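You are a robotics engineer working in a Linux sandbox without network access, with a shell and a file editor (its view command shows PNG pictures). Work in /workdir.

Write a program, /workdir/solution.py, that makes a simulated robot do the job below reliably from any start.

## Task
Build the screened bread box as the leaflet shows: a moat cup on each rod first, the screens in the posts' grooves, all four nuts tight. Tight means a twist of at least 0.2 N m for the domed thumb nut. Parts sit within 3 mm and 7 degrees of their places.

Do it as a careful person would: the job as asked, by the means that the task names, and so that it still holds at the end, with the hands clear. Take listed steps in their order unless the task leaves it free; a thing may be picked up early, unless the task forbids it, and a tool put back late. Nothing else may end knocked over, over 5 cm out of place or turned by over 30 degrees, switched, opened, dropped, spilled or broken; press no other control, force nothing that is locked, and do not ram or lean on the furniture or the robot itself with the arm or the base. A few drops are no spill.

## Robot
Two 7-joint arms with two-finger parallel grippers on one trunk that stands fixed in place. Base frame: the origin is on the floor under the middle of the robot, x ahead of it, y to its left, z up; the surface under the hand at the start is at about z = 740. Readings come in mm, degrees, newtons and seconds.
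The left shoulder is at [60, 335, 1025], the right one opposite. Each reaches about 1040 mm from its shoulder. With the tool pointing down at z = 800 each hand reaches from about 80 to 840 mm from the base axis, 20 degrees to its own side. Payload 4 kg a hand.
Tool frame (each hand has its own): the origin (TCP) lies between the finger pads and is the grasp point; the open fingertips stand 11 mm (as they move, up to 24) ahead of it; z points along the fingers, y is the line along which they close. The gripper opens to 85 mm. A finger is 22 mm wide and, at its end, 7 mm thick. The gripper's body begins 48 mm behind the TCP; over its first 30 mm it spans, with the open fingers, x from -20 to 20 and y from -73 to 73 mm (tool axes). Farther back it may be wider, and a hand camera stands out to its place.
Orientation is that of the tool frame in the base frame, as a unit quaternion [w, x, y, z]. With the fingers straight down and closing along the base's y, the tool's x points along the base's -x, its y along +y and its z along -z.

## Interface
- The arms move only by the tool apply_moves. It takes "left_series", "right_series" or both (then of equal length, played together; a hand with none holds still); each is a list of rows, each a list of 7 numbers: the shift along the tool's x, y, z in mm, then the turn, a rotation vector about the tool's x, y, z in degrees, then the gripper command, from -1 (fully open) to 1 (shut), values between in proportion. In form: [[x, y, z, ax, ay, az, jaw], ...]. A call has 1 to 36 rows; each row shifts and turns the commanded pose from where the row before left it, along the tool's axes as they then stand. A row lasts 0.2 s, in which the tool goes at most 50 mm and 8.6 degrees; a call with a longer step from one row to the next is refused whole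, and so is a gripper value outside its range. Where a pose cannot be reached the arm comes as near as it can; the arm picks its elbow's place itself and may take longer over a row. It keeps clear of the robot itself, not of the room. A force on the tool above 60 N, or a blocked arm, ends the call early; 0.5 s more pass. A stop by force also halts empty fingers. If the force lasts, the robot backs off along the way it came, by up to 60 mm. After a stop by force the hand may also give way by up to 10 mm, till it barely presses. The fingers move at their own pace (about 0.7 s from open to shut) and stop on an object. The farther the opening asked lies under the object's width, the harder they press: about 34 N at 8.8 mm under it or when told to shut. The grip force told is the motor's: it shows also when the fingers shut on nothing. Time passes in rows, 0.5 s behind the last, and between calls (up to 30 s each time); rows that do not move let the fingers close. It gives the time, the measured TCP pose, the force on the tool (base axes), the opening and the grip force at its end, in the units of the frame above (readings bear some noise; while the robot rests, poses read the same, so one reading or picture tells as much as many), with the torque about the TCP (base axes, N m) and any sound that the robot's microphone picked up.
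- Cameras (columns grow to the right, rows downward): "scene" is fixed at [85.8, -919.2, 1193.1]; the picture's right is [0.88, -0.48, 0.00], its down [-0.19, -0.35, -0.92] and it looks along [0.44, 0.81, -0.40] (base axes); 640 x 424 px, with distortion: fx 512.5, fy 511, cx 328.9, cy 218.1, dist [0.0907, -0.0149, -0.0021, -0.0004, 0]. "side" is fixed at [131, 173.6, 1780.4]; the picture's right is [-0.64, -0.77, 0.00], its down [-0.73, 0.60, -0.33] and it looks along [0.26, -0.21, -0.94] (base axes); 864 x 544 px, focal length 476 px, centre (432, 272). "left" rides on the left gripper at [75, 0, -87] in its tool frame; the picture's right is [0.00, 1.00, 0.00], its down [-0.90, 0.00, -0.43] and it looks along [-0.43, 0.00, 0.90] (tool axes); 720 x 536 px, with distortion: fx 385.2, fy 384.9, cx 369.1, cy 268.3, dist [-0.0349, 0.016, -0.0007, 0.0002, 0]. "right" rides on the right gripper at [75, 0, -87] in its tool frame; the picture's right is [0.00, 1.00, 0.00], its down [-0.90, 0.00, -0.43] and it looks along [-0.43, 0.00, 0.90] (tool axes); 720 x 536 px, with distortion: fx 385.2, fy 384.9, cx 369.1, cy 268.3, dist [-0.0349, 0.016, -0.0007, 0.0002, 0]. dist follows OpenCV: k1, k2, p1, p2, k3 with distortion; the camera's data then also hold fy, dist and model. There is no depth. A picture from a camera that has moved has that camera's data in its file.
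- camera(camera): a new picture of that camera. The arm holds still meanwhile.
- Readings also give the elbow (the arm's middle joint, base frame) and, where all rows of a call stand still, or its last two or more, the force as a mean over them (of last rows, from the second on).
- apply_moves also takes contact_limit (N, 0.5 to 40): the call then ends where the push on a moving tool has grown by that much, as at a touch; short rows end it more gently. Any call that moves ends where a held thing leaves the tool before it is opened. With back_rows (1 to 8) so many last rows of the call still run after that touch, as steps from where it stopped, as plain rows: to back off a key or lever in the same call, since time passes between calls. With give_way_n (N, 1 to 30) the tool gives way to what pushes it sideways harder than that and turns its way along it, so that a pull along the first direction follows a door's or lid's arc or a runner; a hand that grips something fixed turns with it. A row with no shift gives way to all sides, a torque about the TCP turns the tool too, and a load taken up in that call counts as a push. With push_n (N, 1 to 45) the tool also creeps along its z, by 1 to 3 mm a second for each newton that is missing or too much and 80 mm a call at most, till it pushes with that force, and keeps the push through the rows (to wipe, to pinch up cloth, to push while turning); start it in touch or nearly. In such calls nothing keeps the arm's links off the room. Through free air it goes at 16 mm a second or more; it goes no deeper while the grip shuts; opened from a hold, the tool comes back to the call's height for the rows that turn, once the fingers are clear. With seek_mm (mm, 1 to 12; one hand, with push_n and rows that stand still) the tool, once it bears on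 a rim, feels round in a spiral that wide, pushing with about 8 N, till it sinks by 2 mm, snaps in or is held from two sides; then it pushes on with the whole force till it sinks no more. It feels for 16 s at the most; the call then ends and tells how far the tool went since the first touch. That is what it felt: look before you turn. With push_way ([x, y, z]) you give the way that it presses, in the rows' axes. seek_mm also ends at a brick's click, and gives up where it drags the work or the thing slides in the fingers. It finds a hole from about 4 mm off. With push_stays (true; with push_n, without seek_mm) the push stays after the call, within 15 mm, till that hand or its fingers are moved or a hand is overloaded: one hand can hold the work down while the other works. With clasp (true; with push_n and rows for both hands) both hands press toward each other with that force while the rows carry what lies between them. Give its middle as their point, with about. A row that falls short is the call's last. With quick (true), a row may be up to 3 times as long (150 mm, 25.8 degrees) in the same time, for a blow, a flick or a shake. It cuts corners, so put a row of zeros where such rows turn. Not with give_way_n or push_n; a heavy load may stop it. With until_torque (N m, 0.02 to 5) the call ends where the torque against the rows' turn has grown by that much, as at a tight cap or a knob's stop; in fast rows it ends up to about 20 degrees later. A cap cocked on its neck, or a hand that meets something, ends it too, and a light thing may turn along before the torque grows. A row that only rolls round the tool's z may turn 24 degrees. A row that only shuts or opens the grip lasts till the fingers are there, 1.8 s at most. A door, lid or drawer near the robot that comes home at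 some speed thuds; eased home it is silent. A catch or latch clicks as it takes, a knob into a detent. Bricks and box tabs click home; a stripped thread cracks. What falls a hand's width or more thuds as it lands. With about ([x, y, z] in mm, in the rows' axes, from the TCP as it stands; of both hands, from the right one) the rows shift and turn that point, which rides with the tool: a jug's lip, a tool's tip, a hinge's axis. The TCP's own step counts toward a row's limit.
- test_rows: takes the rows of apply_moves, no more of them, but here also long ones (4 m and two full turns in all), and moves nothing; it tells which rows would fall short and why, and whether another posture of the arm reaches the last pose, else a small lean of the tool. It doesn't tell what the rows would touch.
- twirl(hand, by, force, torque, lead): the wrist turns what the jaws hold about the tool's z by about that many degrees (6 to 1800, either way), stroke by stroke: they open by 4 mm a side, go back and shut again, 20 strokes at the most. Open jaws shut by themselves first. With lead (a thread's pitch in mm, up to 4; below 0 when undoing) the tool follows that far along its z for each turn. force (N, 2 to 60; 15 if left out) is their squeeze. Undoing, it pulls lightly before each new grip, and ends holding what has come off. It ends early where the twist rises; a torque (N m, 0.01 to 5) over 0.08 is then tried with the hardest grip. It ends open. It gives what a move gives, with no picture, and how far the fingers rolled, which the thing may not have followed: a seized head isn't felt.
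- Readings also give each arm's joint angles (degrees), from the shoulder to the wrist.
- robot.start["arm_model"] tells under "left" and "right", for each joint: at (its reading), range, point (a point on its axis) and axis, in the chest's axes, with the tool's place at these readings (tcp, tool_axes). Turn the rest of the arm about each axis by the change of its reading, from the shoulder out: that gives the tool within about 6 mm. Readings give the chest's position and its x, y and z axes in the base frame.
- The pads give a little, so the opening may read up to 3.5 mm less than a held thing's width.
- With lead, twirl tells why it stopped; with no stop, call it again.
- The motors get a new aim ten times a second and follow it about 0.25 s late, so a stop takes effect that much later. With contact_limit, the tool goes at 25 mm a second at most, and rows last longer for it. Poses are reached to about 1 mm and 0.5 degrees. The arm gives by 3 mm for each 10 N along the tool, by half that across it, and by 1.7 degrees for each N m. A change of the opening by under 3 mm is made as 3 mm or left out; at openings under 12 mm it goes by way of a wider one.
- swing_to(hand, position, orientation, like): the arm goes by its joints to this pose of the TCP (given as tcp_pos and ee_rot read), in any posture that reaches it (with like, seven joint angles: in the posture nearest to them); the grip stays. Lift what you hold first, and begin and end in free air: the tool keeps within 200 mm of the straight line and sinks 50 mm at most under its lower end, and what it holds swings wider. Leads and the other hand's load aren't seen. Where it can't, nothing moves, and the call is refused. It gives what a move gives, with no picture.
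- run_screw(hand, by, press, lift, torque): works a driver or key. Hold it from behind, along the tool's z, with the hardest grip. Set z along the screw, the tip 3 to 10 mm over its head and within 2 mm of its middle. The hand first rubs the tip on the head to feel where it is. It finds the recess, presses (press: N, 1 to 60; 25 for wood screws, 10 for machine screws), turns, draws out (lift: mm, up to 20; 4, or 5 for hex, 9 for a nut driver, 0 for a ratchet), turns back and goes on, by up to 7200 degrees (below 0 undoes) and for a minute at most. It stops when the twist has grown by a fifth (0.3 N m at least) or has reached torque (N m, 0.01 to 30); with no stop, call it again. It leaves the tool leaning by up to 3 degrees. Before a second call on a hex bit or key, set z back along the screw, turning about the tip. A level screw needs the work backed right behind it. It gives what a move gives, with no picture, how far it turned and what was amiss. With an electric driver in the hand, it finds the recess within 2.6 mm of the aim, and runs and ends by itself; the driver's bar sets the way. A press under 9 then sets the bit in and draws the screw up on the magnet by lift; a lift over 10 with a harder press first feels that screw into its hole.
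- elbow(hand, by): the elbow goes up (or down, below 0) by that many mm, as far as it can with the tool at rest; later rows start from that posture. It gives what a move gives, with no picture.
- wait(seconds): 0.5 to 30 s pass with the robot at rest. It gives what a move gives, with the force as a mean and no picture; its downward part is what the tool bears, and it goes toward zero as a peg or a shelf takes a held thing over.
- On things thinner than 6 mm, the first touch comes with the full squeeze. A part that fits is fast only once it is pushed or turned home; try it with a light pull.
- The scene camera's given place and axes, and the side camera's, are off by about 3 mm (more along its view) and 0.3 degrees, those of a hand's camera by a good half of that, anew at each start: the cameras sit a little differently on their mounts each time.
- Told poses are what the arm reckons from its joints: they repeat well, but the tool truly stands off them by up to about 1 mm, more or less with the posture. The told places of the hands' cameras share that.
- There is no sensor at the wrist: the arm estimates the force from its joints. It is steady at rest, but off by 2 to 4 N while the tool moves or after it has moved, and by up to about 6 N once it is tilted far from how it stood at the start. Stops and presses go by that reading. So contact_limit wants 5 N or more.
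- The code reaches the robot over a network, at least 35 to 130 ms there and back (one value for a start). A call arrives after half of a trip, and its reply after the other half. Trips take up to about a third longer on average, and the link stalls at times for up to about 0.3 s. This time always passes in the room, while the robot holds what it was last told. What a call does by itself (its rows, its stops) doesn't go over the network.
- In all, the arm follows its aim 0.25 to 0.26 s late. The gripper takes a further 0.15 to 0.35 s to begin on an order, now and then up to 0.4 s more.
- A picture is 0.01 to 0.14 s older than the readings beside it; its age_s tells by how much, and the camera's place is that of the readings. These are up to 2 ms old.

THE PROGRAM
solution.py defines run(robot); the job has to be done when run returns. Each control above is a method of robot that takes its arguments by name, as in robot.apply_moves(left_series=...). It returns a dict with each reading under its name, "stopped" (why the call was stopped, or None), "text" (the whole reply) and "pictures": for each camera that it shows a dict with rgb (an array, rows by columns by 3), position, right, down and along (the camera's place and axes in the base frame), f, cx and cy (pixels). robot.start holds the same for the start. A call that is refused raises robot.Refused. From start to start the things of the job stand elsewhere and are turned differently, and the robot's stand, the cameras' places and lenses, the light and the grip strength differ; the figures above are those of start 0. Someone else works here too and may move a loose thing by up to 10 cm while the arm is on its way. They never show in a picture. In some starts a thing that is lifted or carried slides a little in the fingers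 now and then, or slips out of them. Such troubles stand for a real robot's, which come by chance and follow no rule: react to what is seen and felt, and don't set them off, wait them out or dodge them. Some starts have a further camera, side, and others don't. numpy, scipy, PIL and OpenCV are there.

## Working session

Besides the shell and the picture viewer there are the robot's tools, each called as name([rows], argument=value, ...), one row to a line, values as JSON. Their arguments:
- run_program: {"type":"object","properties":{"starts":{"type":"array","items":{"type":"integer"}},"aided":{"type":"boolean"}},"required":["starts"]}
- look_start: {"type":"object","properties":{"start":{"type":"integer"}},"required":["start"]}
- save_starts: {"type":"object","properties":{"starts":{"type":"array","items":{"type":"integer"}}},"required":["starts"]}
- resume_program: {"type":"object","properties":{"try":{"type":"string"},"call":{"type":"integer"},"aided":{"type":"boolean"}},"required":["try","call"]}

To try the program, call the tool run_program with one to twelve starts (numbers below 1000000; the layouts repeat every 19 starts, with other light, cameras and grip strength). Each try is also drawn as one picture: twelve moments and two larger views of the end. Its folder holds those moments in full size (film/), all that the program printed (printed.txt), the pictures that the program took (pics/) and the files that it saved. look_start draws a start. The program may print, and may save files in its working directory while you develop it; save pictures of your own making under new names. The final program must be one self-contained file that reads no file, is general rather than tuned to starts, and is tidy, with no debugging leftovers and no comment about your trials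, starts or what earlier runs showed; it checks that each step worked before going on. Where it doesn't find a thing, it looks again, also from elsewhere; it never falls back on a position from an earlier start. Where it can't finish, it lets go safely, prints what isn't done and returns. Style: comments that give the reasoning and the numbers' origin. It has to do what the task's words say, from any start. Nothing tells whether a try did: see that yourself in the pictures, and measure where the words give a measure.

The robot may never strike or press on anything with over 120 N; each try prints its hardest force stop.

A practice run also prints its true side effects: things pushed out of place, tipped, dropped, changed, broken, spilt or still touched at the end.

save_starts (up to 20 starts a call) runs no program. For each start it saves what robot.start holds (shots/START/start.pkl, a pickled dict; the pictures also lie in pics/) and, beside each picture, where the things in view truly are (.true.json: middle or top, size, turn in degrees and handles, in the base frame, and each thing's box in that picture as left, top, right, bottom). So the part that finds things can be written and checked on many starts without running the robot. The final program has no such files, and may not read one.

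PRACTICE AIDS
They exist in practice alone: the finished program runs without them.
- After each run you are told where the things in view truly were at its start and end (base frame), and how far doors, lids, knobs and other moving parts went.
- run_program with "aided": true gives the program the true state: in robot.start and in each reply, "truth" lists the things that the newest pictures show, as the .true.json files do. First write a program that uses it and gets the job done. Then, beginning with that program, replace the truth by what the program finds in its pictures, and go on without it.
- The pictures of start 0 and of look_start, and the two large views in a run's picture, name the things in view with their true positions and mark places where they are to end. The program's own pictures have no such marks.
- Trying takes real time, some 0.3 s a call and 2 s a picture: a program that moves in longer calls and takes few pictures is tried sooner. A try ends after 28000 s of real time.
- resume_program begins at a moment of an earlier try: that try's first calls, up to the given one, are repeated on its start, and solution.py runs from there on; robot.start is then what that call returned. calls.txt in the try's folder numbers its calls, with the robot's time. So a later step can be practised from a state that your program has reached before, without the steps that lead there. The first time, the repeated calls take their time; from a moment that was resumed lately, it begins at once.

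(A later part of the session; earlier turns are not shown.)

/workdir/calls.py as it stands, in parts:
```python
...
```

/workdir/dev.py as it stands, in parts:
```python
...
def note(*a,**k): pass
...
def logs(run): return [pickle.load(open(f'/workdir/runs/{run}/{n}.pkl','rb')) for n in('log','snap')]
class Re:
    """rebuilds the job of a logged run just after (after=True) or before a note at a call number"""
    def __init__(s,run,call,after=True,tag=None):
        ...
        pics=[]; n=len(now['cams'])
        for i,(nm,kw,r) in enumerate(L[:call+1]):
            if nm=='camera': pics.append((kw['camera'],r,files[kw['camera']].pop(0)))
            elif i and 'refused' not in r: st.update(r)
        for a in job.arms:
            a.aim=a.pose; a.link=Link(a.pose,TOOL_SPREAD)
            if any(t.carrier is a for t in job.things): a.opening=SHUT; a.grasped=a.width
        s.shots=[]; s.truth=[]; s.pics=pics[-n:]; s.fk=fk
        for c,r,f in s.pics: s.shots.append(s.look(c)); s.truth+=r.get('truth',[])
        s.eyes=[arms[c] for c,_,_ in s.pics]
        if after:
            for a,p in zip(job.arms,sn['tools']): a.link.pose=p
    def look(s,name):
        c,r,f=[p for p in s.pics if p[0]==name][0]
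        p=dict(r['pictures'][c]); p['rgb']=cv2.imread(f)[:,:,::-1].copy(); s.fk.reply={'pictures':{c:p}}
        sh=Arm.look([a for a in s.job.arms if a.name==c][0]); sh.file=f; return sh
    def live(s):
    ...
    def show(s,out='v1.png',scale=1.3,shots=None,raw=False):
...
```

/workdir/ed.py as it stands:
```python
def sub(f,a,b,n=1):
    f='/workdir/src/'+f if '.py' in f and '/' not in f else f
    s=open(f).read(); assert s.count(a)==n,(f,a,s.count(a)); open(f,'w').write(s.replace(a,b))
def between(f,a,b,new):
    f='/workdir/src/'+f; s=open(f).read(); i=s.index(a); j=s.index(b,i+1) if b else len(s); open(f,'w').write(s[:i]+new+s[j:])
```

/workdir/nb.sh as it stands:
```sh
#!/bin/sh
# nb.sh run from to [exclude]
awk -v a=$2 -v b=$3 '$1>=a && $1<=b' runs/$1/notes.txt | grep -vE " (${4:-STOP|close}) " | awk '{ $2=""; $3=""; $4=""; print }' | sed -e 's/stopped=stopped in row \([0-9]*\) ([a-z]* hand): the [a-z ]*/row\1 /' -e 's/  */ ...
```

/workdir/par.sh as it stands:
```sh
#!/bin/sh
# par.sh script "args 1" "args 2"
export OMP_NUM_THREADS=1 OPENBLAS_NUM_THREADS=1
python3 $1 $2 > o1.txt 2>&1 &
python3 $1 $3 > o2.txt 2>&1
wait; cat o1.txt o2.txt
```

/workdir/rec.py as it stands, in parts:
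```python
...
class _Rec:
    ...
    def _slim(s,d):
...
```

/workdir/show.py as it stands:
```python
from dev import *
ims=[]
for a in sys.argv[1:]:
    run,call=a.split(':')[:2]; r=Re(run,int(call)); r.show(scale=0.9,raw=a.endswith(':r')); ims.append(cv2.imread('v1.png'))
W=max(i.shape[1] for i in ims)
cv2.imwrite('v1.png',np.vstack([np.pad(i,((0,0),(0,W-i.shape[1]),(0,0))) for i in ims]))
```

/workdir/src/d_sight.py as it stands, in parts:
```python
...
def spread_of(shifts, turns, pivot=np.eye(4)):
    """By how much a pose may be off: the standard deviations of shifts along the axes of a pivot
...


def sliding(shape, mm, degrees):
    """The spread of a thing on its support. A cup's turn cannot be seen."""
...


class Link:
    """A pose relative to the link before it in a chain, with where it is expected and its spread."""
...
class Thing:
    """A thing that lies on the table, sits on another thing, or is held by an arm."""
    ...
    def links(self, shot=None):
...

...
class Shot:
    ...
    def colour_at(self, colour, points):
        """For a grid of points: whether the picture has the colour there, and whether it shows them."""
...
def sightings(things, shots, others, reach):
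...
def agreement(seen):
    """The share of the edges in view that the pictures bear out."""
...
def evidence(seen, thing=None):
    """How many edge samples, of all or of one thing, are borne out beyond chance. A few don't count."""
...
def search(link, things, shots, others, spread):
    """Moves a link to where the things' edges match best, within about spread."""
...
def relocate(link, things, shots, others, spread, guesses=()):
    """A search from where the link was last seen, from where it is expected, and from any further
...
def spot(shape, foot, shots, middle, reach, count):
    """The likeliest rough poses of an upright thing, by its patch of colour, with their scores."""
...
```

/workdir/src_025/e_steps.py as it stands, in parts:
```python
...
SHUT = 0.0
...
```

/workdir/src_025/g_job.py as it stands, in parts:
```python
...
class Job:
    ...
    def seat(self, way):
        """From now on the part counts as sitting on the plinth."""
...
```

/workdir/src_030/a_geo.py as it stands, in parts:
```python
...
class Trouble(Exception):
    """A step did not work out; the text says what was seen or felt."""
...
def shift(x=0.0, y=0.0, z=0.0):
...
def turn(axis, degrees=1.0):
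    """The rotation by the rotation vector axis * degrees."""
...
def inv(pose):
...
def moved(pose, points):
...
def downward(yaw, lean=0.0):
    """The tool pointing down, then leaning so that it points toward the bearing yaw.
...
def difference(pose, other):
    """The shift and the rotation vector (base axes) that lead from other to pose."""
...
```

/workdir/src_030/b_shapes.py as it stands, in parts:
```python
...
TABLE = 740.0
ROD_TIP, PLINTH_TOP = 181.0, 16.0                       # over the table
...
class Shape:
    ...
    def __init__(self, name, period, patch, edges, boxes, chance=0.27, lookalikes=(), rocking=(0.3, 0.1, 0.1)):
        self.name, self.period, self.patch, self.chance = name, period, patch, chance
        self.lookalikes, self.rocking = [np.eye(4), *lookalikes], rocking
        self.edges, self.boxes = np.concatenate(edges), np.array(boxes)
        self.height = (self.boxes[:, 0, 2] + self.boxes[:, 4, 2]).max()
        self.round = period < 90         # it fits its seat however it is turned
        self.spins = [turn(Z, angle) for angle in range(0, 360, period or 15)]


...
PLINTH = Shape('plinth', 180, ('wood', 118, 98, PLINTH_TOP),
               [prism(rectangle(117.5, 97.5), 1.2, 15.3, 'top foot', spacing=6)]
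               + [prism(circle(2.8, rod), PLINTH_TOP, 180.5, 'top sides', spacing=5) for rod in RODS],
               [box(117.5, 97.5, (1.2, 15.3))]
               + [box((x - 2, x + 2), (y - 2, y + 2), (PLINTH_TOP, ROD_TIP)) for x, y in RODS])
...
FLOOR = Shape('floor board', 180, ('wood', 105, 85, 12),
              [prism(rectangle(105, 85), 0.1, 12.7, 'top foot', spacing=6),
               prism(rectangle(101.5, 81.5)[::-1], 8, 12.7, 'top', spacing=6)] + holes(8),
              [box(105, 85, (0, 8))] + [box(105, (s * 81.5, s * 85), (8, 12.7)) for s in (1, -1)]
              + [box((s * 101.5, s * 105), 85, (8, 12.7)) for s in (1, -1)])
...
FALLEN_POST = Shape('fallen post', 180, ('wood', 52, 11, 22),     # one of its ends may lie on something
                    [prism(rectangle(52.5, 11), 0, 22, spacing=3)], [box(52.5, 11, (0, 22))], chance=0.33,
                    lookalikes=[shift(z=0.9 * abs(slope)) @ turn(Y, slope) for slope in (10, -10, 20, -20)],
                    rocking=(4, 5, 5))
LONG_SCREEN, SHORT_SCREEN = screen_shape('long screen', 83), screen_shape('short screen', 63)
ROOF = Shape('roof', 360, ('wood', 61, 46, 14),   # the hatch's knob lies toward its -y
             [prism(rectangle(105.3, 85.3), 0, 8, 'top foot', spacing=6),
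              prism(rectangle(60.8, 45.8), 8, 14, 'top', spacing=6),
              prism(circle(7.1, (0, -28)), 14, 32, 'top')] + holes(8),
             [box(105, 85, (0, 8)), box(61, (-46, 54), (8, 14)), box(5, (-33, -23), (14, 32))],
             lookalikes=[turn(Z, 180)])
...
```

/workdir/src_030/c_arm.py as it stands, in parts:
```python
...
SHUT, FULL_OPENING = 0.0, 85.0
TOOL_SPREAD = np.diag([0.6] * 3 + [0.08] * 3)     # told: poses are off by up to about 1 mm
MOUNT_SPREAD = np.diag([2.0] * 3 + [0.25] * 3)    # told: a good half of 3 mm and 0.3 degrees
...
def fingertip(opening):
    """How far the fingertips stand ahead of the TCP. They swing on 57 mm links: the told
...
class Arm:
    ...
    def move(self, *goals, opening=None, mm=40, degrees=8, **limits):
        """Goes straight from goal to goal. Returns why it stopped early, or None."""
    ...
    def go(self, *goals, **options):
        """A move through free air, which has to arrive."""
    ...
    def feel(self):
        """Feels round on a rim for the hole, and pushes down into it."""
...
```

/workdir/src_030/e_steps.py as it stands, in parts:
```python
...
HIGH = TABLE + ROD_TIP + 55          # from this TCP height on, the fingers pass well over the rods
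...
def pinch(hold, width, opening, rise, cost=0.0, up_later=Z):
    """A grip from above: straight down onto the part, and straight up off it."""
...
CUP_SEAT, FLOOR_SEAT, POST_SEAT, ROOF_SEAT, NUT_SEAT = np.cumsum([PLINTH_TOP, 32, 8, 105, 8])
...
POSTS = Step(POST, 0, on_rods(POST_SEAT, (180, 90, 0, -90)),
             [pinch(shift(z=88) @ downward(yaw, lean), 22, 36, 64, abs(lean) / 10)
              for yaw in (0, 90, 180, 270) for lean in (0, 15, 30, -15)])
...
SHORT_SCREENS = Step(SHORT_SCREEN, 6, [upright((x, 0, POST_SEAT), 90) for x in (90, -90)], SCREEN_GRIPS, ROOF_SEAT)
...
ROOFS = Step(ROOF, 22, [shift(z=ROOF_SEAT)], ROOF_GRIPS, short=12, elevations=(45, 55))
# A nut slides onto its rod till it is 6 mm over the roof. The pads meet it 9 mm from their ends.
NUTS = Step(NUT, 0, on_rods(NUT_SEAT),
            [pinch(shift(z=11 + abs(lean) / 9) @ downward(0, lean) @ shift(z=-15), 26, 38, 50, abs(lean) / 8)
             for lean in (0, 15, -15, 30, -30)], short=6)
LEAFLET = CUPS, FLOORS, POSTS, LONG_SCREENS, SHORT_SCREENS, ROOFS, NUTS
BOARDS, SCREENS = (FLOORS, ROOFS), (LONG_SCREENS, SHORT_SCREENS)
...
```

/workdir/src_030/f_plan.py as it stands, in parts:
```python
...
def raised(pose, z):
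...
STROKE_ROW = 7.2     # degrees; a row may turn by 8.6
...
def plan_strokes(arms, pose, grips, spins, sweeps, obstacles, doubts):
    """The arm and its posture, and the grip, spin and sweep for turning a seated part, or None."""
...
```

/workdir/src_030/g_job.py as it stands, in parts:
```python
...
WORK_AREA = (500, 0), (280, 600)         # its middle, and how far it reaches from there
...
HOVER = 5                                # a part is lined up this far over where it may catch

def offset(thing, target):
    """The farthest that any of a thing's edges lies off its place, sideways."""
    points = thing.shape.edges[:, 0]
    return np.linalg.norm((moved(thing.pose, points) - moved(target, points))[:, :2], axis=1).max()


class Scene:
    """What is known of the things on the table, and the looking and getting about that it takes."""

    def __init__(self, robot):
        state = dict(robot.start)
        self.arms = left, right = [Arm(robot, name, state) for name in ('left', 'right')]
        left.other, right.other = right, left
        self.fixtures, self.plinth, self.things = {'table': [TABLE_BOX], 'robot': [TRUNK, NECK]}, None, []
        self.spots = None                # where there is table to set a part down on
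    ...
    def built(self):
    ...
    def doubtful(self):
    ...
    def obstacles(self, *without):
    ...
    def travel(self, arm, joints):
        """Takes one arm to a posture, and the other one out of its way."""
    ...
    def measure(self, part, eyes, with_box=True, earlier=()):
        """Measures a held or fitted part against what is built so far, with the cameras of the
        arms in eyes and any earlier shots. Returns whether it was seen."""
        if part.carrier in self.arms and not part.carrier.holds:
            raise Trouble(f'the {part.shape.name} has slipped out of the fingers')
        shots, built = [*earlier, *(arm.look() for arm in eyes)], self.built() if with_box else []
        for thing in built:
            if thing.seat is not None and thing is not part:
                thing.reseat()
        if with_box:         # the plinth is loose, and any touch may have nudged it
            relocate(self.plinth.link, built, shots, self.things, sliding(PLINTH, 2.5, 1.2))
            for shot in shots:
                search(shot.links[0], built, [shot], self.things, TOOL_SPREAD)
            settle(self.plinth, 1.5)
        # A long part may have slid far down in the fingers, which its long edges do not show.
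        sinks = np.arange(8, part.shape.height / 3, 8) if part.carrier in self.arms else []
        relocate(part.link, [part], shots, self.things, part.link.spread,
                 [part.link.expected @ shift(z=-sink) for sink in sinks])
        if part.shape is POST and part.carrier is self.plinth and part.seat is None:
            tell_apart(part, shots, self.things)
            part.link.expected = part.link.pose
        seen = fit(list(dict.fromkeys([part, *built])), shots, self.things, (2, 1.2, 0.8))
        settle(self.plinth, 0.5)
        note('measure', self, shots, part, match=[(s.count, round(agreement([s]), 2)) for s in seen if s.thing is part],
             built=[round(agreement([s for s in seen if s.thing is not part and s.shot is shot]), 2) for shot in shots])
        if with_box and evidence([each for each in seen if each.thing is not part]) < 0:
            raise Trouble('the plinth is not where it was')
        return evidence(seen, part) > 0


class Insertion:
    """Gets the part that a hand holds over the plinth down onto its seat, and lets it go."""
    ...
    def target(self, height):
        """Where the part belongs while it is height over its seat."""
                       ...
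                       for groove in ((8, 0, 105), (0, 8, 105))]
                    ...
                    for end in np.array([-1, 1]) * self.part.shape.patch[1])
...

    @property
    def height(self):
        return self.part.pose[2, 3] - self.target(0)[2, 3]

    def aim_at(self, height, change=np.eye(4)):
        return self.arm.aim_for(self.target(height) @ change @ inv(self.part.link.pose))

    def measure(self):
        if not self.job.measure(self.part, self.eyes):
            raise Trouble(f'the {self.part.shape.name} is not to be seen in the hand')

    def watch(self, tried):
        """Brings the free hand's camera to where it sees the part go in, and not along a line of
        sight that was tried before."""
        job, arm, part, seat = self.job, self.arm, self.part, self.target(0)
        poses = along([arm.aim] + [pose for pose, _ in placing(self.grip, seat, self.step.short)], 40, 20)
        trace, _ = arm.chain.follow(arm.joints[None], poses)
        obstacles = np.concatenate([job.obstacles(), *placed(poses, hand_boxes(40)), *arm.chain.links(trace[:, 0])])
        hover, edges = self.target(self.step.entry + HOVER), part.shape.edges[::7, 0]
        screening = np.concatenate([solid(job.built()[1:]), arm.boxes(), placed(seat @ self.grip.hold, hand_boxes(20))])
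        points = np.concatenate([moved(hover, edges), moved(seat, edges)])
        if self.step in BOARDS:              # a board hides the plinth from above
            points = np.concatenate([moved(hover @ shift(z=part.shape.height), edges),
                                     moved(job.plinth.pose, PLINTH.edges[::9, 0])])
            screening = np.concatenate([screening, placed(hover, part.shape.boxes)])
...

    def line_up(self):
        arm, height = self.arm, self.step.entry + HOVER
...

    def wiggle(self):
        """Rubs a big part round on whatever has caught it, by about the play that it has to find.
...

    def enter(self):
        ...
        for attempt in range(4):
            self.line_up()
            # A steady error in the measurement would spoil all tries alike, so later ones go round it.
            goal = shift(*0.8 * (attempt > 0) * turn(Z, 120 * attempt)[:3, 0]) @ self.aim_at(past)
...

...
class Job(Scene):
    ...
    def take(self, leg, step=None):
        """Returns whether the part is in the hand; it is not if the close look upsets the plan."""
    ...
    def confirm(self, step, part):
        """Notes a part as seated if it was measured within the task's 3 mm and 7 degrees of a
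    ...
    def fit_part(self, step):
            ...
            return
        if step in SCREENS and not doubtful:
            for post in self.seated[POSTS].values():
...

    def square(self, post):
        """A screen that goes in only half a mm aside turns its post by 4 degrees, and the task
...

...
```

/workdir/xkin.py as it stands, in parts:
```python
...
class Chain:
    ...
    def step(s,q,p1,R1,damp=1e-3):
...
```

```bash
cd /workdir && cat > t.py <<'E'
from dev import *
for a in sys.argv[1:]:
  for d in sorted(glob.glob('runs/'+a)):
    run=d[5:]; call=[s['call'] for s in logs(run)[1] if s['tag']=='survey'][0]
    r=Re(run,call,tag='survey'); job=r.job; shots=r.shots
    scr=[t for t in job.things if t.shape in(LONG_SCREEN,SHORT_SCREEN)]
    others=[t for t in job.things if t.shape in(PLINTH,FLOOR,ROOF)]; shape=LONG_SCREEN
    rough=sliding(shape,2.5,100/83); rough[0,0]=83/12; R={}
    for pose,colour in spot(shape,TABLE+6,shots,*WORK_AREA,16):
        t=Thing(shape,pose,rough); k=[i for i,s in enumerate(scr) if abs(moved(inv(s.pose),pose[:3,3])[1])<8 and abs(moved(inv(s.pose),pose[:3,3])[0])<60]
        if not k: continue
        search(t.link,[t],shots,others,rough); e=evidence(sightings([t],shots,others,3))
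        line=moved(t.pose,np.array([[(x,y,104) for y in(-1,0,1)] for x in np.arange(-81,82,2.)]))
        v,n=np.sum([s.colour_at('pine',line) for s in shots],0); sh=(v/(n+.5)).mean(1)
        ends=min(sh[:8].mean(),sh[-8:].mean())
        R[k[0]]=max(R.get(k[0],(0,)),(round(float(colour*e)),round(float(colour),2),round(float(e)),round(float(ends),2)))
    print(run,*[scr[k].shape.name[0]+str(R[k]).replace(' ','') for k in sorted(R)])
E
sh par.sh t.py "030_* 028_*" "029_* 027_* 025_*"
```

```text
030_start38 l(117,0.64,183,0.75) l(171,0.64,265,0.72) s(60,0.51,119,0.0) s(53,0.53,100,0.11)
030_start39 l(135,0.63,215,0.73) l(126,0.65,192,0.75) s(75,0.51,147,0.0) s(35,0.6,58,0.0)
030_start41 l(106,0.61,174,0.72) l(81,0.57,141,0.48) s(59,0.53,113,0.0) s(62,0.53,118,0.0)
030_start43 l(119,0.62,192,0.77) l(111,0.58,191,0.5) s(22,0.48,46,0.0) s(46,0.46,100,0.0)
030_start44 l(90,0.4,221,0.37) s(53,0.45,118,0.0) s(48,0.48,100,0.0)
030_start46 l(175,0.67,261,0.76) l(175,0.64,276,0.77) s(52,0.54,97,0.0) s(34,0.51,68,0.0)
030_start47 l(50,0.23,217,0.22) l(80,0.46,172,0.74) s(44,0.43,101,0.0) s(43,0.4,107,0.0)
030_start50 l(13,0.2,65,0.0) l(141,0.67,212,0.77) s(54,0.48,114,0.0) s(32,0.41,77,0.0)
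030_start52 l(91,0.58,156,0.56) l(160,0.66,245,0.73) s(64,0.52,125,0.0) s(42,0.52,82,0.0)
030_start53 l(125,0.68,184,0.77) l(143,0.64,224,0.19) s(68,0.5,138,0.0) s(42,0.53,80,0.0)
030_start55 l(80,0.44,180,0.15) l(107,0.5,215,0.19) s(26,0.44,59,0.0) s(50,0.41,123,0.0)
030_start68 l(162,0.64,252,0.5) l(133,0.68,196,0.75) s(71,0.55,130,0.0) s(53,0.53,101,0.0)
028_start12 l(12,0.19,60,0.0) l(116,0.64,181,0.66) s(44,0.47,92,0.0) s(28,0.25,111,0.0)
028_start3 l(106,0.48,222,0.42) l(152,0.66,231,0.77) s(68,0.47,144,0.0) s(71,0.52,137,0.0)
028_start5 l(114,0.64,180,0.76) l(115,0.62,187,0.64) s(19,0.5,37,0.0) s(58,0.47,122,0.0)
028_start9 l(91,0.43,212,0.38) l(108,0.6,181,0.77) s(52,0.49,105,0.0) s(44,0.46,95,0.0)
029_start45 l(92,0.63,145,0.77) l(112,0.66,170,0.77) s(50,0.52,96,0.1) s(48,0.5,95,0.0)
029_start48 l(116,0.67,175,0.77) l(109,0.56,194,0.1) s(61,0.52,116,0.0) s(68,0.52,131,0.0)
029_start49 l(128,0.66,193,0.75) l(134,0.66,202,0.77) s(66,0.56,117,0.0) s(63,0.53,120,0.0)
029_start54 l(28,0.31,90,0.76) l(73,0.4,181,0.77) s(86,0.52,165,0.0) s(52,0.52,100,0.0)
027_start12 l(115,0.64,181,0.66) s(42,0.47,88,0.0) s(25,0.37,67,0.0)
027_start13
027_start14 l(62,0.53,117,0.57) l(145,0.67,216,0.77) s(52,0.52,100,0.0) s(35,0.52,68,0.0)
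027_start18 l(145,0.68,212,0.77) l(112,0.57,195,0.77) s(56,0.52,109,0.0) s(52,0.54,97,0.0)
027_start2 l(109,0.56,195,0.06) l(118,0.62,190,0.61) s(54,0.51,106,0.0) s(67,0.53,127,0.0)
027_start4 l(152,0.6,254,0.28) l(125,0.64,194,0.19) s(4,0.51,8,0.0) s(50,0.52,97,0.0)
025_start0 l(99,0.65,151,0.77) l(159,0.65,244,0.75) s(62,0.53,118,0.0) s(50,0.53,96,0.0)
025_start1 l(141,0.65,217,0.77) l(149,0.68,218,0.77) s(41,0.57,71,0.0) s(101,0.59,172,0.0)
025_start2 l(103,0.59,174,0.27) l(113,0.6,188,0.62) s(85,0.51,165,0.0) s(63,0.54,118,0.0)
025_start3 l(118,0.53,223,0.53) l(138,0.67,206,0.75) s(70,0.52,136,0.0) s(81,0.54,151,0.0)
025_start6 l(70,0.64,109,0.44) l(133,0.65,203,0.77) s(58,0.54,108,0.0) s(44,0.53,83,0.0)
025_start9 l(90,0.43,212,0.55) l(105,0.6,173,0.77) s(48,0.48,99,0.0) s(50,0.47,106,0.0)
```

```bash
cd /workdir && cat svy.py | head -30; python - <<'E'
from ed import *
sub('./dev.py',"""        for c,r,f in s.pics: s.shots.append(s.look(c)); s.truth+=r.get('truth',[])
""","""        for j,(c,r,f) in enumerate(s.pics):
            if n>3:
                keep=dict(st); i=[i for i,x in enumerate(L) if x[2] is r][0]
                for nm,kw,x in L[1:i]:
                    if nm!='camera' and 'refused' not in x: st.update(x)
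                for a in job.arms: a.link=Link(a.pose,TOOL_SPREAD)
            s.shots.append(s.look(c,j)); s.truth+=r.get('truth',[])
            if n>3: st.update(keep); s.shots[-1].links[0].pose=now['cams'][j]@inv(arms[c].mount.pose)
""")
sub('./dev.py',"""    def look(s,name):
        c,r,f=[p for p in s.pics if p[0]==name][0]""","""    def look(s,name,j=None):
        c,r,f=[p for p in s.pics if p[0]==name][0] if j is None else s.pics[j]""")
sub('./dev.py',"        if after:\n","        if after and n<=3:\n")
E
sh par.sh t.py "030_* 028_*" "029_* 027_* 025_*"
```

```text
"""svy.py run call x y [k...]: crops of the survey that ended at a call, round a place"""
from dev import *
def survey_shots(run,call):
    R=[]
    for r in replay(run):
        if r[0]>call: break
        R.append(r)
    return R[-12:]
if __name__=='__main__':
  rows=[]
  for a in sys.argv[1:]:
    run,call,x,y=a.split(':'); R=survey_shots(run,int(call)); P=np.array([float(x),float(y),760]); ims=[]
    for i,arms,s,t in R:
        px,ok=s.project(P[None])
        if ok[0]:
            u,v=px[0].astype(int); im=np.pad(s.rgb[:,:,::-1],((110,110),(110,110),(0,0)))[v:v+220,u:u+220]; ims.append((np.linalg.norm(s.pose[:3,3]-P),cv2.resize(im,(330,330),interpolation=cv2.INTER_CUBIC)))
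    ims=[i for _,i in sorted(ims,key=lambda e:e[0])[:4]]; rows.append(np.hstack(ims+[ims[0]*0]*(4-len(ims))))
    print(a,{(t['name'][:7],*t['centre'],*t['foot_top_z'],t['yaw']) for r in R for t in r[3] if np.hypot(t['centre'][0]-P[0],t['centre'][1]-P[1])<80})
  cv2.imwrite('v1.png',np.vstack(rows))
030_start38 l(173,0.71,243,0.9) l(138,0.66,209,0.75) s(51,0.5,102,0.0) s(31,0.52,58,0.03)
030_start39 l(197,0.74,267,0.87) l(144,0.72,201,0.85) s(54,0.6,90,0.02) s(35,0.59,59,0.09)
030_start41 l(185,0.77,239,0.89) l(177,0.72,244,0.89) s(46,0.63,74,0.34) s(37,0.58,64,0.1)
030_start43 l(152,0.68,225,0.87) l(109,0.68,160,0.66) s(35,0.56,63,0.0) s(34,0.55,62,0.0)
030_start44 l(194,0.67,290,0.77) l(154,0.61,254,0.81) s(39,0.53,74,0.01) s(37,0.52,71,0.01)
030_start46 l(197,0.77,256,0.87) l(188,0.73,258,0.87) s(55,0.6,91,0.22) s(82,0.61,136,0.0)
030_start47 l(173,0.65,268,0.53) l(152,0.71,212,0.85) s(40,0.56,72,0.0) s(22,0.53,42,0.0)
030_start50 l(208,0.76,275,0.89) l(200,0.67,298,0.65) s(84,0.59,143,0.17) s(54,0.59,92,0.01)
030_start52 l(221,0.75,296,0.91) l(194,0.74,263,0.87) s(49,0.58,84,0.12) s(56,0.61,91,0.18)
030_start53 l(197,0.7,281,0.89) l(142,0.72,197,0.78) s(42,0.59,72,0.01) s(58,0.54,109,0.0)
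030_start55 l(169,0.65,262,0.77) l(137,0.61,226,0.85) s(47,0.44,106,0.15) s(39,0.47,83,0.07)
030_start68 l(199,0.73,273,0.83) l(132,0.69,191,0.8) s(69,0.62,110,0.04) s(47,0.61,77,0.2)
028_start12 l(174,0.74,236,0.84) l(162,0.6,270,0.62) s(70,0.54,129,0.15) s(48,0.58,82,0.03)
028_start3 l(234,0.72,326,0.83) l(227,0.78,290,0.87) s(58,0.57,102,0.26) s(60,0.59,102,0.04)
028_start5 l(151,0.73,206,0.83) l(106,0.67,159,0.8) s(25,0.58,43,0.0) s(32,0.55,58,0.0)
028_start9 l(193,0.71,272,0.67) l(167,0.76,219,0.85) s(39,0.58,68,0.0) s(15,0.55,28,0.0)
029_start45 l(177,0.75,236,0.87) l(146,0.75,195,0.86) s(36,0.57,63,0.0) s(26,0.55,48,0.02)
029_start48 l(190,0.79,242,0.8) l(171,0.72,239,0.67) s(62,0.62,101,0.36) s(60,0.58,103,0.0)
029_start49 l(187,0.72,259,0.78) l(127,0.68,188,0.81) s(61,0.59,104,0.02) s(57,0.61,93,0.22)
029_start54 l(207,0.76,274,0.89) l(217,0.77,281,0.9) s(101,0.61,165,0.15) s(78,0.59,132,0.01)
027_start12 l(157,0.58,269,0.62) l(164,0.72,229,0.81) s(70,0.54,129,0.15) s(50,0.58,86,0.02)
027_start13 l(111,0.47,234,0.44) l(114,0.43,264,0.44) s(26,0.38,68,0.22) s(24,0.38,63,0.01)
027_start14 l(185,0.72,256,0.8) l(168,0.73,231,0.87) s(37,0.55,67,0.0) s(45,0.58,79,0.18)
027_start18 l(201,0.69,291,0.77) l(150,0.7,214,0.87) s(43,0.53,82,0.04) s(56,0.53,107,0.0)
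027_start2 l(175,0.76,231,0.74) l(170,0.76,224,0.86) s(62,0.58,106,0.0) s(37,0.57,65,0.13)
027_start4 l(203,0.73,277,0.89) l(183,0.74,247,0.89) s(86,0.59,144,0.0) s(63,0.56,112,0.01)
025_start0 l(156,0.73,214,0.89) l(126,0.7,182,0.87) s(57,0.56,102,0.0) s(24,0.58,41,0.0)
025_start1 l(209,0.73,288,0.88) l(159,0.7,228,0.86) s(33,0.53,63,0.0) s(43,0.57,75,0.0)
025_start2 l(178,0.76,233,0.78) l(170,0.75,226,0.86) s(53,0.58,92,0.0) s(32,0.57,56,0.13)
025_start3 l(243,0.72,336,0.81) l(224,0.78,288,0.85) s(59,0.57,104,0.36) s(55,0.58,96,0.04)
025_start6 l(183,0.74,247,0.87) l(177,0.74,238,0.86) s(35,0.58,59,0.03) s(22,0.56,39,0.01)
025_start9 l(193,0.71,273,0.68) l(164,0.76,217,0.87) s(37,0.57,64,0.0) s(11,0.54,21,0.0)
```

```bash
cd /workdir && head -c 1500 resurvey.py; echo; echo ---; head -c 900 exp/drop.py; echo ---; head -c 600 exp/nut.py; cat mk.sh; sed -n 580,590p runs/030_start52/calls.txt | cut -c1-150
```

```text
"""resurvey.py run:call ...: redoes a later survey offline (nothing built)"""
from svy import *
for a in sys.argv[1:]:
    run,call=a.split(':'); R=survey_shots(run,int(call)); arms=R[0][1]; shots=[r[2] for r in R]
    S=[s for s in pickle.load(open(f'runs/{run}/snap.pkl','rb')) if s['tag']=='survey'][0]
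    fk=Fake(); fk.start=pickle.load(open('shots/0/start.pkl','rb')); job=Job(fk); job.arms=[arms['left'],arms['right']]; job.fixtures=dict(S['fixtures'])
    job.look_around=lambda:shots; t0=time.process_time(); ok=job.survey()
    T={(t['name'],*t['centre']) for r in R for t in r[3]}; out=[]
    for t in job.things:
        c=moved(t.pose,Z*t.shape.height/2); d=min([np.linalg.norm(c-x[1:]) for x in T if KIND[x[0]] is (POST if t.shape is FALLEN_POST else t.shape)] or [99])
        if t.shape not in(NUT,PLINTH,ROOF,FLOOR): out.append(f'{t.shape.name[:5]}:{d:.0f}'+(f'/t{tilt_of(t.pose):.0f}' if tilt_of(t.pose)>1 else '')+(f'@{c.round()}' if d>4 else '')+(f'~{agreement(sightings([t],shots,job.things,3)):.2f}' if t.shape in(POST,FALLEN_POST) else ''))
    print(a,ok,f'{time.process_time()-t0:.0f}s',*out,flush=True)

---

def run(robot):
    job=Job(robot); job.draw_in(); job.free_hands(); job.survey()
    def drop(step,tilt,height):
        legs=job.way_to_seat(step,job.loose(step.shape),job.obstacles)
        if not legs or not job.take(legs[0],step): note('trouble',what='no take'); return
        arm=legs[0].arm; part=legs[0].origin.part
        job.measure(part,[arm],with_box=False)
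        arm.go(at_height(part.pose,TABLE+height)@turn(X,tilt)@inv(part.link.pose),mm=15,degrees=4)
        arm.grip(legs[0].grip.width+(12 if tilt else 4)); arm.call('wait',seconds=1); note('dropped',what=step.shape.name,at=part.pose[:3,3].round())
        job.free_hands()
    def guarded(f,*a):
        try: f(*a)
        except Trouble as t: note('trouble',what=str(t)[:100]); job.free_hands()
    guarded(drop,POSTS,20,40); job.survey()
    for _ in range(3):
        if job.loose(FALLEN_POST): guarded(job.make_way,POSTS,j---
def run(robot):
    b=Bot(robot); h='left'; c=np.array([348,-10,740.]); rod=np.array([440,50,921.])
    b.go('right',[400,-450,1080])
    R=down(180,0); p=up(c,765); q=up(rod,946)
    b.go(h,up(b.cmd[h][0],1080))
    ready(b,h,[(up(p,1080),R),(p,R),(up(p,1000),R),(q,R)])
    b.go(h,p+60*Z,w=42); robot.camera(camera=h); b.go(h,p,step=5,contact_limit=8); robot.camera(camera=h)
    b.go(h,w=0); near(robot.camera(camera=h),'nut',c)
    b.go(h,up(p,1000)); b.go(h,up(q,1000)); b.go(h,q+8*Z,step=10)
    R2=down(-270,40); ready(b,'right',[(np.array([440,-70,960])-R2@CAM,R2)][:0]+[(np.array([400,-230,1cat src/*.py "$@" rec.py > solution.py
580 1209.2 s apply_moves
581 1210.0 s apply_moves
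582 1210.0 s camera
583 1210.1 s camera
584 1223.6 s swing_to
585 1224.5 s apply_moves
586 1227.8 s swing_to
587 1236.5 s swing_to
588 1237.2 s apply_moves
589 1237.3 s camera
590 1240.0 s apply_moves
```

```bash
cd /workdir && python - <<'E'
import re,glob,numpy as np
v=[]
for d in glob.glob('runs/030_*')+glob.glob('runs/029_*'):
    last=None
    for l in open(d+'/notes.txt'):
        m=re.search(r'line miss.*offset=([\d.]+)',l)
        if m: last=float(m[1])
        if 'down height' in l: v.append((last,d[5:],int(l.split()[0])))
v.sort(reverse=True); print(len(v),v[:10])
E
python - <<'E'
from ed import *
between('g_job.py',"    def line_up(self):","    def wiggle(self):",'''    @property
    def miss(self):
        """The farthest that any of the part's edges lies off its place, sideways."""
        points = self.part.shape.edges[:, 0]
        return np.linalg.norm((moved(self.part.pose, points) - moved(self.target(0), points))[:, :2], axis=1).max()

    def hover(self, height):
        arm, goal = self.arm, self.aim_at(height + HOVER)
        arm.go(raised(arm.aim, goal[2, 3] + 3), shift(z=3) @ goal, goal, mm=5, degrees=2, contact_limit=15)
        self.measure()
        note('line', miss=difference(self.part.pose, self.target(height + HOVER)).round(2), offset=round(self.miss, 2))

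    def line_up(self):
        """Returns whether the part has come to hover over its seat. A screen passes the rods by
        only 4 mm, so one that is nearly that far off is first set right over their tips."""
        for _ in range(3):
            if self.step in SCREENS and self.miss > 3:
                self.hover(ROD_TIP - POST_SEAT)
            self.hover(self.step.entry)
            if self.miss < 1.1:
                break
        return self.miss < 3

''')
between('g_job.py',"def offset(thing, target):","class Scene:","")
sub('g_job.py',"""            self.line_up()
""","""            if not self.line_up():
                continue
""")
sub('g_job.py',"""        # A long part may have slid far down in the fingers, which its long edges do not show.
        sinks = np.arange(8, part.shape.height / 3, 8) if part.carrier in self.arms else []
        relocate(part.link, [part], shots, self.things, part.link.spread,
                 [part.link.expected @ shift(z=-sink) for sink in sinks])
""","""        relocate(part.link, [part], shots, self.things, part.link.spread, slips(part) if part.carrier in self.arms else [])
""")
sub('g_job.py',"""        return evidence(seen, part) > 0


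class Insertion""","""        # A hand sees the flat part that it holds edge on, which fits many a wrong pose. So a view
        # that shows much of such a part has to bear it out by itself.
        broad = [each for each in seen if each.thing is part and each.count > 150 and part.shape.flat]
        return evidence(seen, part) > 0 and all(agreement([each]) > 1.2 * part.shape.chance for each in broad)


class Insertion""")
sub('g_job.py',"""class Scene:""",'''def slips(part):
    """Poses in the hand that a search might not get to from where a part was last seen: a tall
    part may have slid far down, and a touch at its end tips a screen about the pads."""
    pads = shift(z=12)
    tipped = [pads @ turn(Y, angle) @ inv(pads) @ part.link.pose for angle in (-16, -8, 8, 16)]
    return [part.link.expected @ shift(z=-sink) for sink in np.arange(8, part.shape.height / 3, 8)] \\
        + tipped * (part.shape in (LONG_SCREEN, SHORT_SCREEN))


class Scene:''')
sub('b_shapes.py',"""        self.round = period < 90 ""","""        self.flat = patch[1] > 60        # a board or a screen
        self.round = period < 90 """)
sub('e_steps.py',"""# A nut slides onto""","""# Shut fingertips press on the roof beside its hatch, within the four rods.
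PRESSING = [pinch(shift(x, y, 8) @ downward(yaw, lean) @ shift(z=-fingertip(SHUT)), SHUT, SHUT, 60, abs(lean) / 8)
            for x, y, yaws in ((82, 0, (90, 270)), (-82, 0, (90, 270)), (0, -66, (0, 180)))
            for yaw in yaws for lean in (0, 20, -20)]
# A nut slides onto""")
sub('g_job.py',"""        if step in SCREENS and not doubtful:""","""        if doubtful and step is ROOFS:
            return self.rub_down(doubtful[0])
        if step in SCREENS and not doubtful:""")
sub('g_job.py',"""    def square(self, post):""",'''    def rub_down(self, roof):
        """A roof that is let go a mm aside hangs where the rods widen, with no room for a finger
        under it. So the fingertips press on it and feel round, and drag it along till it sinks."""
        plan = plan_strokes(self.arms, roof.pose, PRESSING, [np.eye(4)], [STROKE_ROW], self.obstacles(roof), self.doubts)
        if not plan:
            raise Trouble('no hand finds room to press the roof down')
        arm, joints, grip, _, _ = plan
        note('way', what='rub', arm=arm.name, grip=PRESSING.index(grip))
        self.doubts[arm, grip] += 1          # any further try presses elsewhere
        self.travel(arm, joints)
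        above, touching = (roof.pose @ pose for pose, _ in grip.take[:2])
        arm.go(shift(z=15) @ touching, opening=SHUT, mm=15)
        arm.move(shift(z=-3) @ touching, mm=3, contact_limit=6)
        arm.feel()
        arm.go(shift(z=25) @ arm.aim, mm=10)
        arm.grip(FULL_OPENING)
        low = arm.look()
        arm.go(raised(above, HIGH + 50))
        roof.link = Link(roof.link.pose, spread_of((1, 1, 5), (2, 2, 0.5)))
        if self.measure(roof, [arm], earlier=[low]):
            self.confirm(ROOFS, roof)

    def square(self, post):''')
E
cat > mkres.py <<'E'
"""mkres.py run call: writes exp/state.py, which lets the dev build go on from that moment"""
from dev import *
run,call=sys.argv[1],int(sys.argv[2]); L,S=logs(run); st={}
for n,k,r in L[:call+1]:
    if 'refused' not in r: st.update(r)
st={k:v for k,v in st.items() if k not in('pictures','text','truth')}
sn=[s for s in S if s['call']<=call][-1]
data=dict(st=st,things=[(n,p.tolist(),c) for n,p,c in sn['things']],fixtures={k:np.array(v).tolist() for k,v in sn['fixtures'].items()},mounts=[m.tolist() for m in sn['mounts']])
open('exp/state.py','w').write('\n_D='+repr(json.loads(json.dumps(data)))+'''
_init=Job.__init__
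def _resume(job,robot):
    robot.start={**_D['st'],**robot.start}; robot.log[0]=('start',{},robot._slim(robot.start)); _init(job,robot)
    SH={s.name:s for s in [PLINTH,FALLEN_POST]+[x.shape for x in LEAFLET]}
    job.fixtures={k:np.array(v) for k,v in _D['fixtures'].items()}
    for a,m in zip(job.arms,_D['mounts']): a.mount=Link(np.array(m),MOUNT_SPREAD/6)
    for n,p,c in _D['things']:
        t=Thing(SH[n],np.array(p),sliding(SH[n],2,2))
        if c in('left','right'): continue
        job.things.append(t)
        if n=='plinth': job.plinth=t
        elif c=='plinth':
            t.carrier=job.plinth; t.link=Link(inv(job.plinth.pose)@np.array(p),spread_of(2,2))
            job.confirm([x for x in LEAFLET if x.shape is t.shape][0],t)
    if len(job.seated[SHORT_SCREENS])==2 and any(t.shape is ROOF for t in job.built()): job.squared=list(job.seated[POSTS].values())
Job.__init__=_resume
''')
E
cat > exp/roofonly.py <<'E'

_fit=Job.fit_part
class _Done(Exception): pass
def _fp(self,step):
    if step is NUTS: raise _Done
    _fit(self,step)
Job.fit_part=_fp
_run0=run
def run(robot):
    try: _run0(robot)
    except _Done: print('roof down')
E
cat > t.py <<'E'
from dev import *
for a in sys.argv[1:]:
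    run,call=a.split(':'); r=Re(run,int(call),after=False,tag='measure'); r.live(); t0=time.time()
    ok=r.job.measure(r.part,r.eyes); seen=sightings([r.part],r.last,r.job.things,3)
    print(a,ok,difference(inv(r.part.link.expected)@r.part.link.pose,np.eye(4)).round(),[(e.count,round(float(agreement([e])),2)) for e in seen],round(time.time()-t0,1))
E
sh par.sh t.py "030_start47:328 030_start47:332 030_start47:335 030_start47:338" "030_start47:341 030_start47:345 030_start47:349 030_start55:535 030_start41:549 030_start68:437"
python mkres.py 030_start52 583 && sh mk.sh exp/state.py exp/roofonly.py && python -c "import solution"
```

```text
290 [(18.61, '030_start47', 345), (3.62, '029_start54', 849), (2.81, '029_start54', 681), (2.23, '029_start48', 409), (2.21, '030_start53', 199), (1.99, '029_start54', 647), (1.8, '029_start54', 664), (1.45, '029_start54', 884), (1.39, '029_start54', 505), (1.38, '030_start38', 540)]
030_start47:328 True [-3.  0. -5.  0.  2.  0.] [(65, 0.57)] 0.9
030_start47:332 True [-0.  0.  0.  0.  0. -0.] [(59, 0.56), (163, 0.66)] 1.9
030_start47:335 True [12. -1.  1. -0. -7. -0.] [(61, 0.64), (209, 0.68)] 1.8
030_start47:338 True [ 32.   0.   8.   0. -20.  -0.] [(55, 0.66), (186, 0.66)] 1.8
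030_start47:341 True [ 46.  -0.  15.  -0. -29.   0.] [(54, 0.69), (205, 0.67)] 1.9
030_start47:345 True [ 66.  -0.  33.  -0. -45.  -0.] [(58, 0.69), (183, 0.64)] 1.8
030_start47:349 False [ 53.  -1.   3.  -1. -32.  -0.] [(92, 0.62), (216, 0.2)] 2.3
030_start55:535 False [-10.   5. -18.   0.  -6.   2.] [(76, 0.37), (295, 0.22)] 8.3
030_start41:549 True [ 0. -0.  0. -0.  0. -0.] [(105, 0.84), (173, 0.73)] 1.6
030_start68:437 True [ 1. -0.  0. -0. -0.  0.] [(82, 0.81), (154, 0.81)] 1.3
```

resume_program(try="030_start52", call=583)

```text
start 52: the program ran to its end; ended at 1317 s after 41 calls; force stops 0; side effects: none; picture: runs/031_start52/film.png
truly, at the start (base frame, mm): bread box plinth middle [556.0, -53.0, 831.0], turned 166.0 degrees; rimmed floor board middle [555.0, 203.0, 768.0], turned -91.0 degrees; green roof board middle [566.0, -349.0, 769.0], turned -77.0 degrees; moat cup middle [317.0, -115.0, 756.0], turned -84.0 degrees; grooved post middle [387.0, -144.0, 792.0], turned -63.0 degrees; moat cup middle [356.0, -285.0, 756.0], turned -75.0 degrees; grooved post middle [358.0, -199.0, 792.0], turned 117.0 degrees; moat cup middle [342.0, -406.0, 756.0], turned -100.0 degrees; grooved post middle [381.0, -344.0, 792.0], turned -10.0 degrees; moat cup middle [340.0, -480.0, 756.0], turned -17.0 degrees; grooved post middle [425.0, -296.0, 792.0], turned -158.0 degrees; long fly screen middle [416.0, 260.0, 798.0], turned -80.0 degrees; long fly screen middle [383.0, 255.0, 798.0], turned -80.0 degrees; short fly screen middle [349.0, 249.0, 798.0], turned -80.0 degrees; short fly screen middle [316.0, 243.0, 798.0], turned -80.0 degrees; domed thumb nut middle [369.0, -12.0, 750.0], turned 159.0 degrees
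truly, at the end (base frame, mm): bread box plinth middle [556.0, -52.0, 831.0], turned 166.0 degrees; rimmed floor board middle [556.0, -51.0, 794.0], turned -14.0 degrees; green roof board middle [556.0, -51.0, 908.0], turned 166.0 degrees; moat cup middle [485.0, 38.0, 772.0], turned -68.0 degrees; grooved post middle [485.0, 38.0, 848.0], turned -105.0 degrees; moat cup middle [452.0, -97.0, 772.0], turned -22.0 degrees; grooved post middle [660.0, -6.0, 848.0], turned 163.0 degrees; moat cup middle [660.0, -6.0, 772.0], turned -128.0 degrees; grooved post middle [626.0, -142.0, 848.0], turned 76.0 degrees; moat cup middle [626.0, -143.0, 772.0], turned -8.0 degrees; grooved post middle [451.0, -98.0, 848.0], turned -14.0 degrees; long fly screen middle [572.0, 15.0, 848.0], turned -14.0 degrees; long fly screen middle [538.0, -119.0, 848.0], turned 166.0 degrees; short fly screen middle [643.0, -74.0, 848.0], turned -104.0 degrees; short fly screen middle [468.0, -31.0, 848.0], turned -104.0 degrees; domed thumb nut middle [369.0, -12.0, 750.0], turned 159.0 degrees
roof down
```

```bash
cd /workdir && W=170 sh nb.sh 030_start55 515 535; python show.py 030_start55:531 030_start55:535
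```

```text
515 measure match=[205, 0.65] built=[0.66] at=[665.3 97. 796.2] tilt=0.5
515 turned by=0.4
516 way what=roof arm=right at=[ 606. -271. 762.] seat=0 to=[603. 1. 901.] worth=-14
531 measure match=[99, 0.49] built=[0.0] at=[ 609.1 -263.3 944.4] tilt=1.5
531 sunk mm=8.7
535 measure match=[111, 0.29, 286, 0.16] built=[0.56, 0.52] at=[603.1 9.8 953.3] tilt=1.5
535 trouble what=the roof is not to be seen in the hand
```

View /workdir/v1.png

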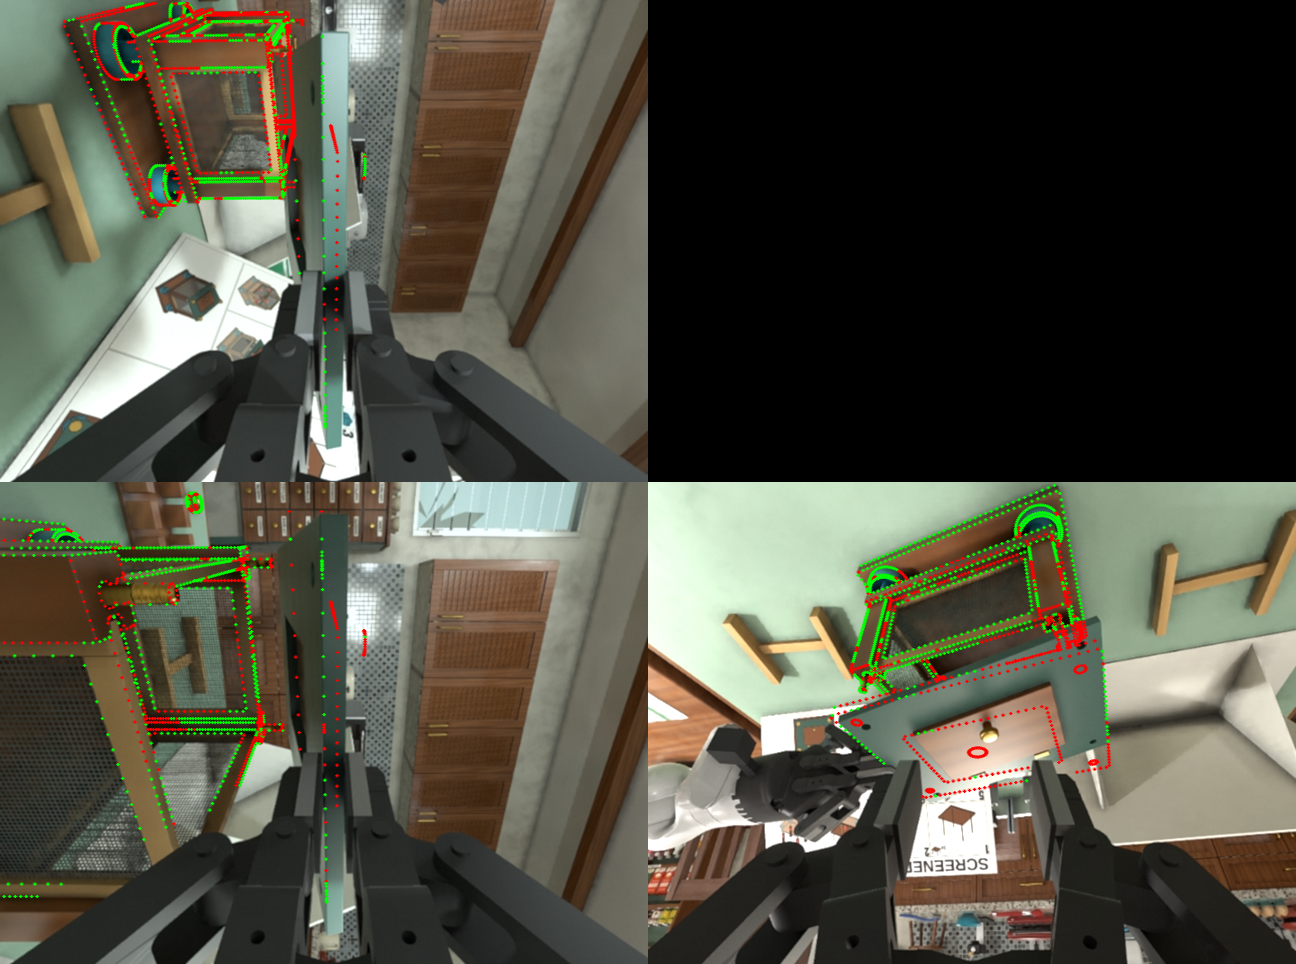

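```bash
cd /workdir && W=170 sh nb.sh 031_start52 0 99 | grep -v survey; python calls.py 031_start52 33 41; python calls.py 030_start55 517 535
```

```text
0 seated miss=[-0.2 -0.6 -0. ] turned=0.1 tilt=0.2
0 seated miss=[0.7 0.6 0. ] turned=0.3 tilt=0.1
0 seated miss=[-0. 0. 0.] turned=0.0 tilt=0.0
0 seated miss=[-0. 0. 0.] turned=0.0 tilt=0.0
0 seated miss=[ 0.4 -0.2 -0. ] turned=0.0 tilt=0.1
0 seated miss=[ 0.2 0. -0. ] turned=0.3 tilt=0.1
0 seated miss=[-0.4 0.1 0. ] turned=1.2 tilt=0.1
0 seated miss=[ 0. -0. 0.] turned=4.6 tilt=0.0
0 seated miss=[ 0. 0.1 -0. ] turned=0.9 tilt=0.0
0 seated miss=[ 0.2 -0.3 -0. ] turned=0 tilt=0.0
0 seated miss=[ 0.5 0. -0. ] turned=0 tilt=0.0
0 seated miss=[-0. -0. 0.] turned=0 tilt=0.0
0 seated miss=[-0. -0. 0.] turned=0 tilt=0.0
31 doubtful match=0.58 at=[557.5 -50.9 909.3] tilt=0.2
31 way what=rub arm=left grip=15
41 measure match=[174, 0.64, 245, 0.73] built=[0.49, 0.46] at=[557.4 -50.2 901.5] tilt=0.1
41 seated miss=[ 0.2 -1.1 0.5] turned=0.0 tilt=0.1
33 swing l 0  [572.6  13.5 985.5] yaw-14 w16.1 [-3.  0.  2.]  
34 apply l 2  [573.2  13.6 955.8] yaw-14 w0.0 [-2. -0. -0.]  
35 apply l 6 {'contact_limit': 6} [573.   13.2 941.6] yaw-14 w0.0 [-2.  1.  2.] stopped in row 6 (left hand): the force on the tool changed  
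36 apply l 3 {'seek_mm': 3} [570.3  11.7 933.1] yaw-14 w0.0 [-2. -1.  2.] stopped in row 3 (left hand): it sank and bears again, or is the left tool went since the first touch: [-2.9, -1.3, -8.4]
37 apply l 3  [569.9  11.8 958.2] yaw-14 w0.0 [-1. -1.  1.]  
38 apply l 1  [569.9  11.9 958.2] yaw-14 w85.2 [-1. -0.  1.]  
40 apply l 2  [ 572.3   13.4 1025.8] yaw-14 w85.2 [-2.  0.  2.]  
517 swing r 0  [ 424.2 -498.4 1116.3] yaw155 w42.4 [-2. -2.  2.]  
518 swing r 0  [ 582.7 -405.4  975.9] yaw-10 w42.4 [-2. -1.  2.]  
519 apply r 3  [ 582.7 -405.6  861.7] yaw-10 w36.4 [-2.  0.  3.]  
521 apply r 1 {'contact_limit': 10} [ 582.  -405.   861.3] yaw-10 w36.4 [-2. -0.  2.]  
522 apply r 9 {'contact_limit': 10} [ 583.1 -397.5  795. ] yaw-10 w36.4 [-2. -1.  2.]  
523 apply r 5 {'contact_limit': 10} [ 588.4 -367.3  777.7] yaw-10 w36.4 [-1.  0.  2.]  
524 apply r 3 {'contact_limit': 10} [ 588.5 -366.1  785.1] yaw-10 w27.6 [-1. -2.  2.]  
525 apply r 4 {'contact_limit': 10} [ 588.3 -368.9  795.3] yaw-10 w20.8 [-4. -1.  2.]  
526 apply r 4 {'contact_limit': 10} [ 588.4 -371.3  804.3] yaw-10 w14.8 [-3. -0.  3.]  
527 apply r 1  [ 587.3 -370.7  804.1] yaw-10 w8.1 [-3.  0.  4.]  
528 apply r 7 {'contact_limit': 10} [ 587.9 -372.1  836.3] yaw-10 w8.1 [-3. -0.  1.]  
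529 apply r 4  [ 587.8 -371.9  881. ] yaw-10 w8.8 [-2.  1.  1.]  
530 apply r 4  [ 586.9 -376.4  956.7] yaw-10 w8.8 [-3. -0.  0.]  
532 apply r 15  [ 611.2 -105.8  966.3] yaw4 w8.8 [-2. -0.  1.]  
533 swing l 0  [ 446.8   43.5 1086.3] yaw-15 w42.1 [-0.  0. -1.]  
```

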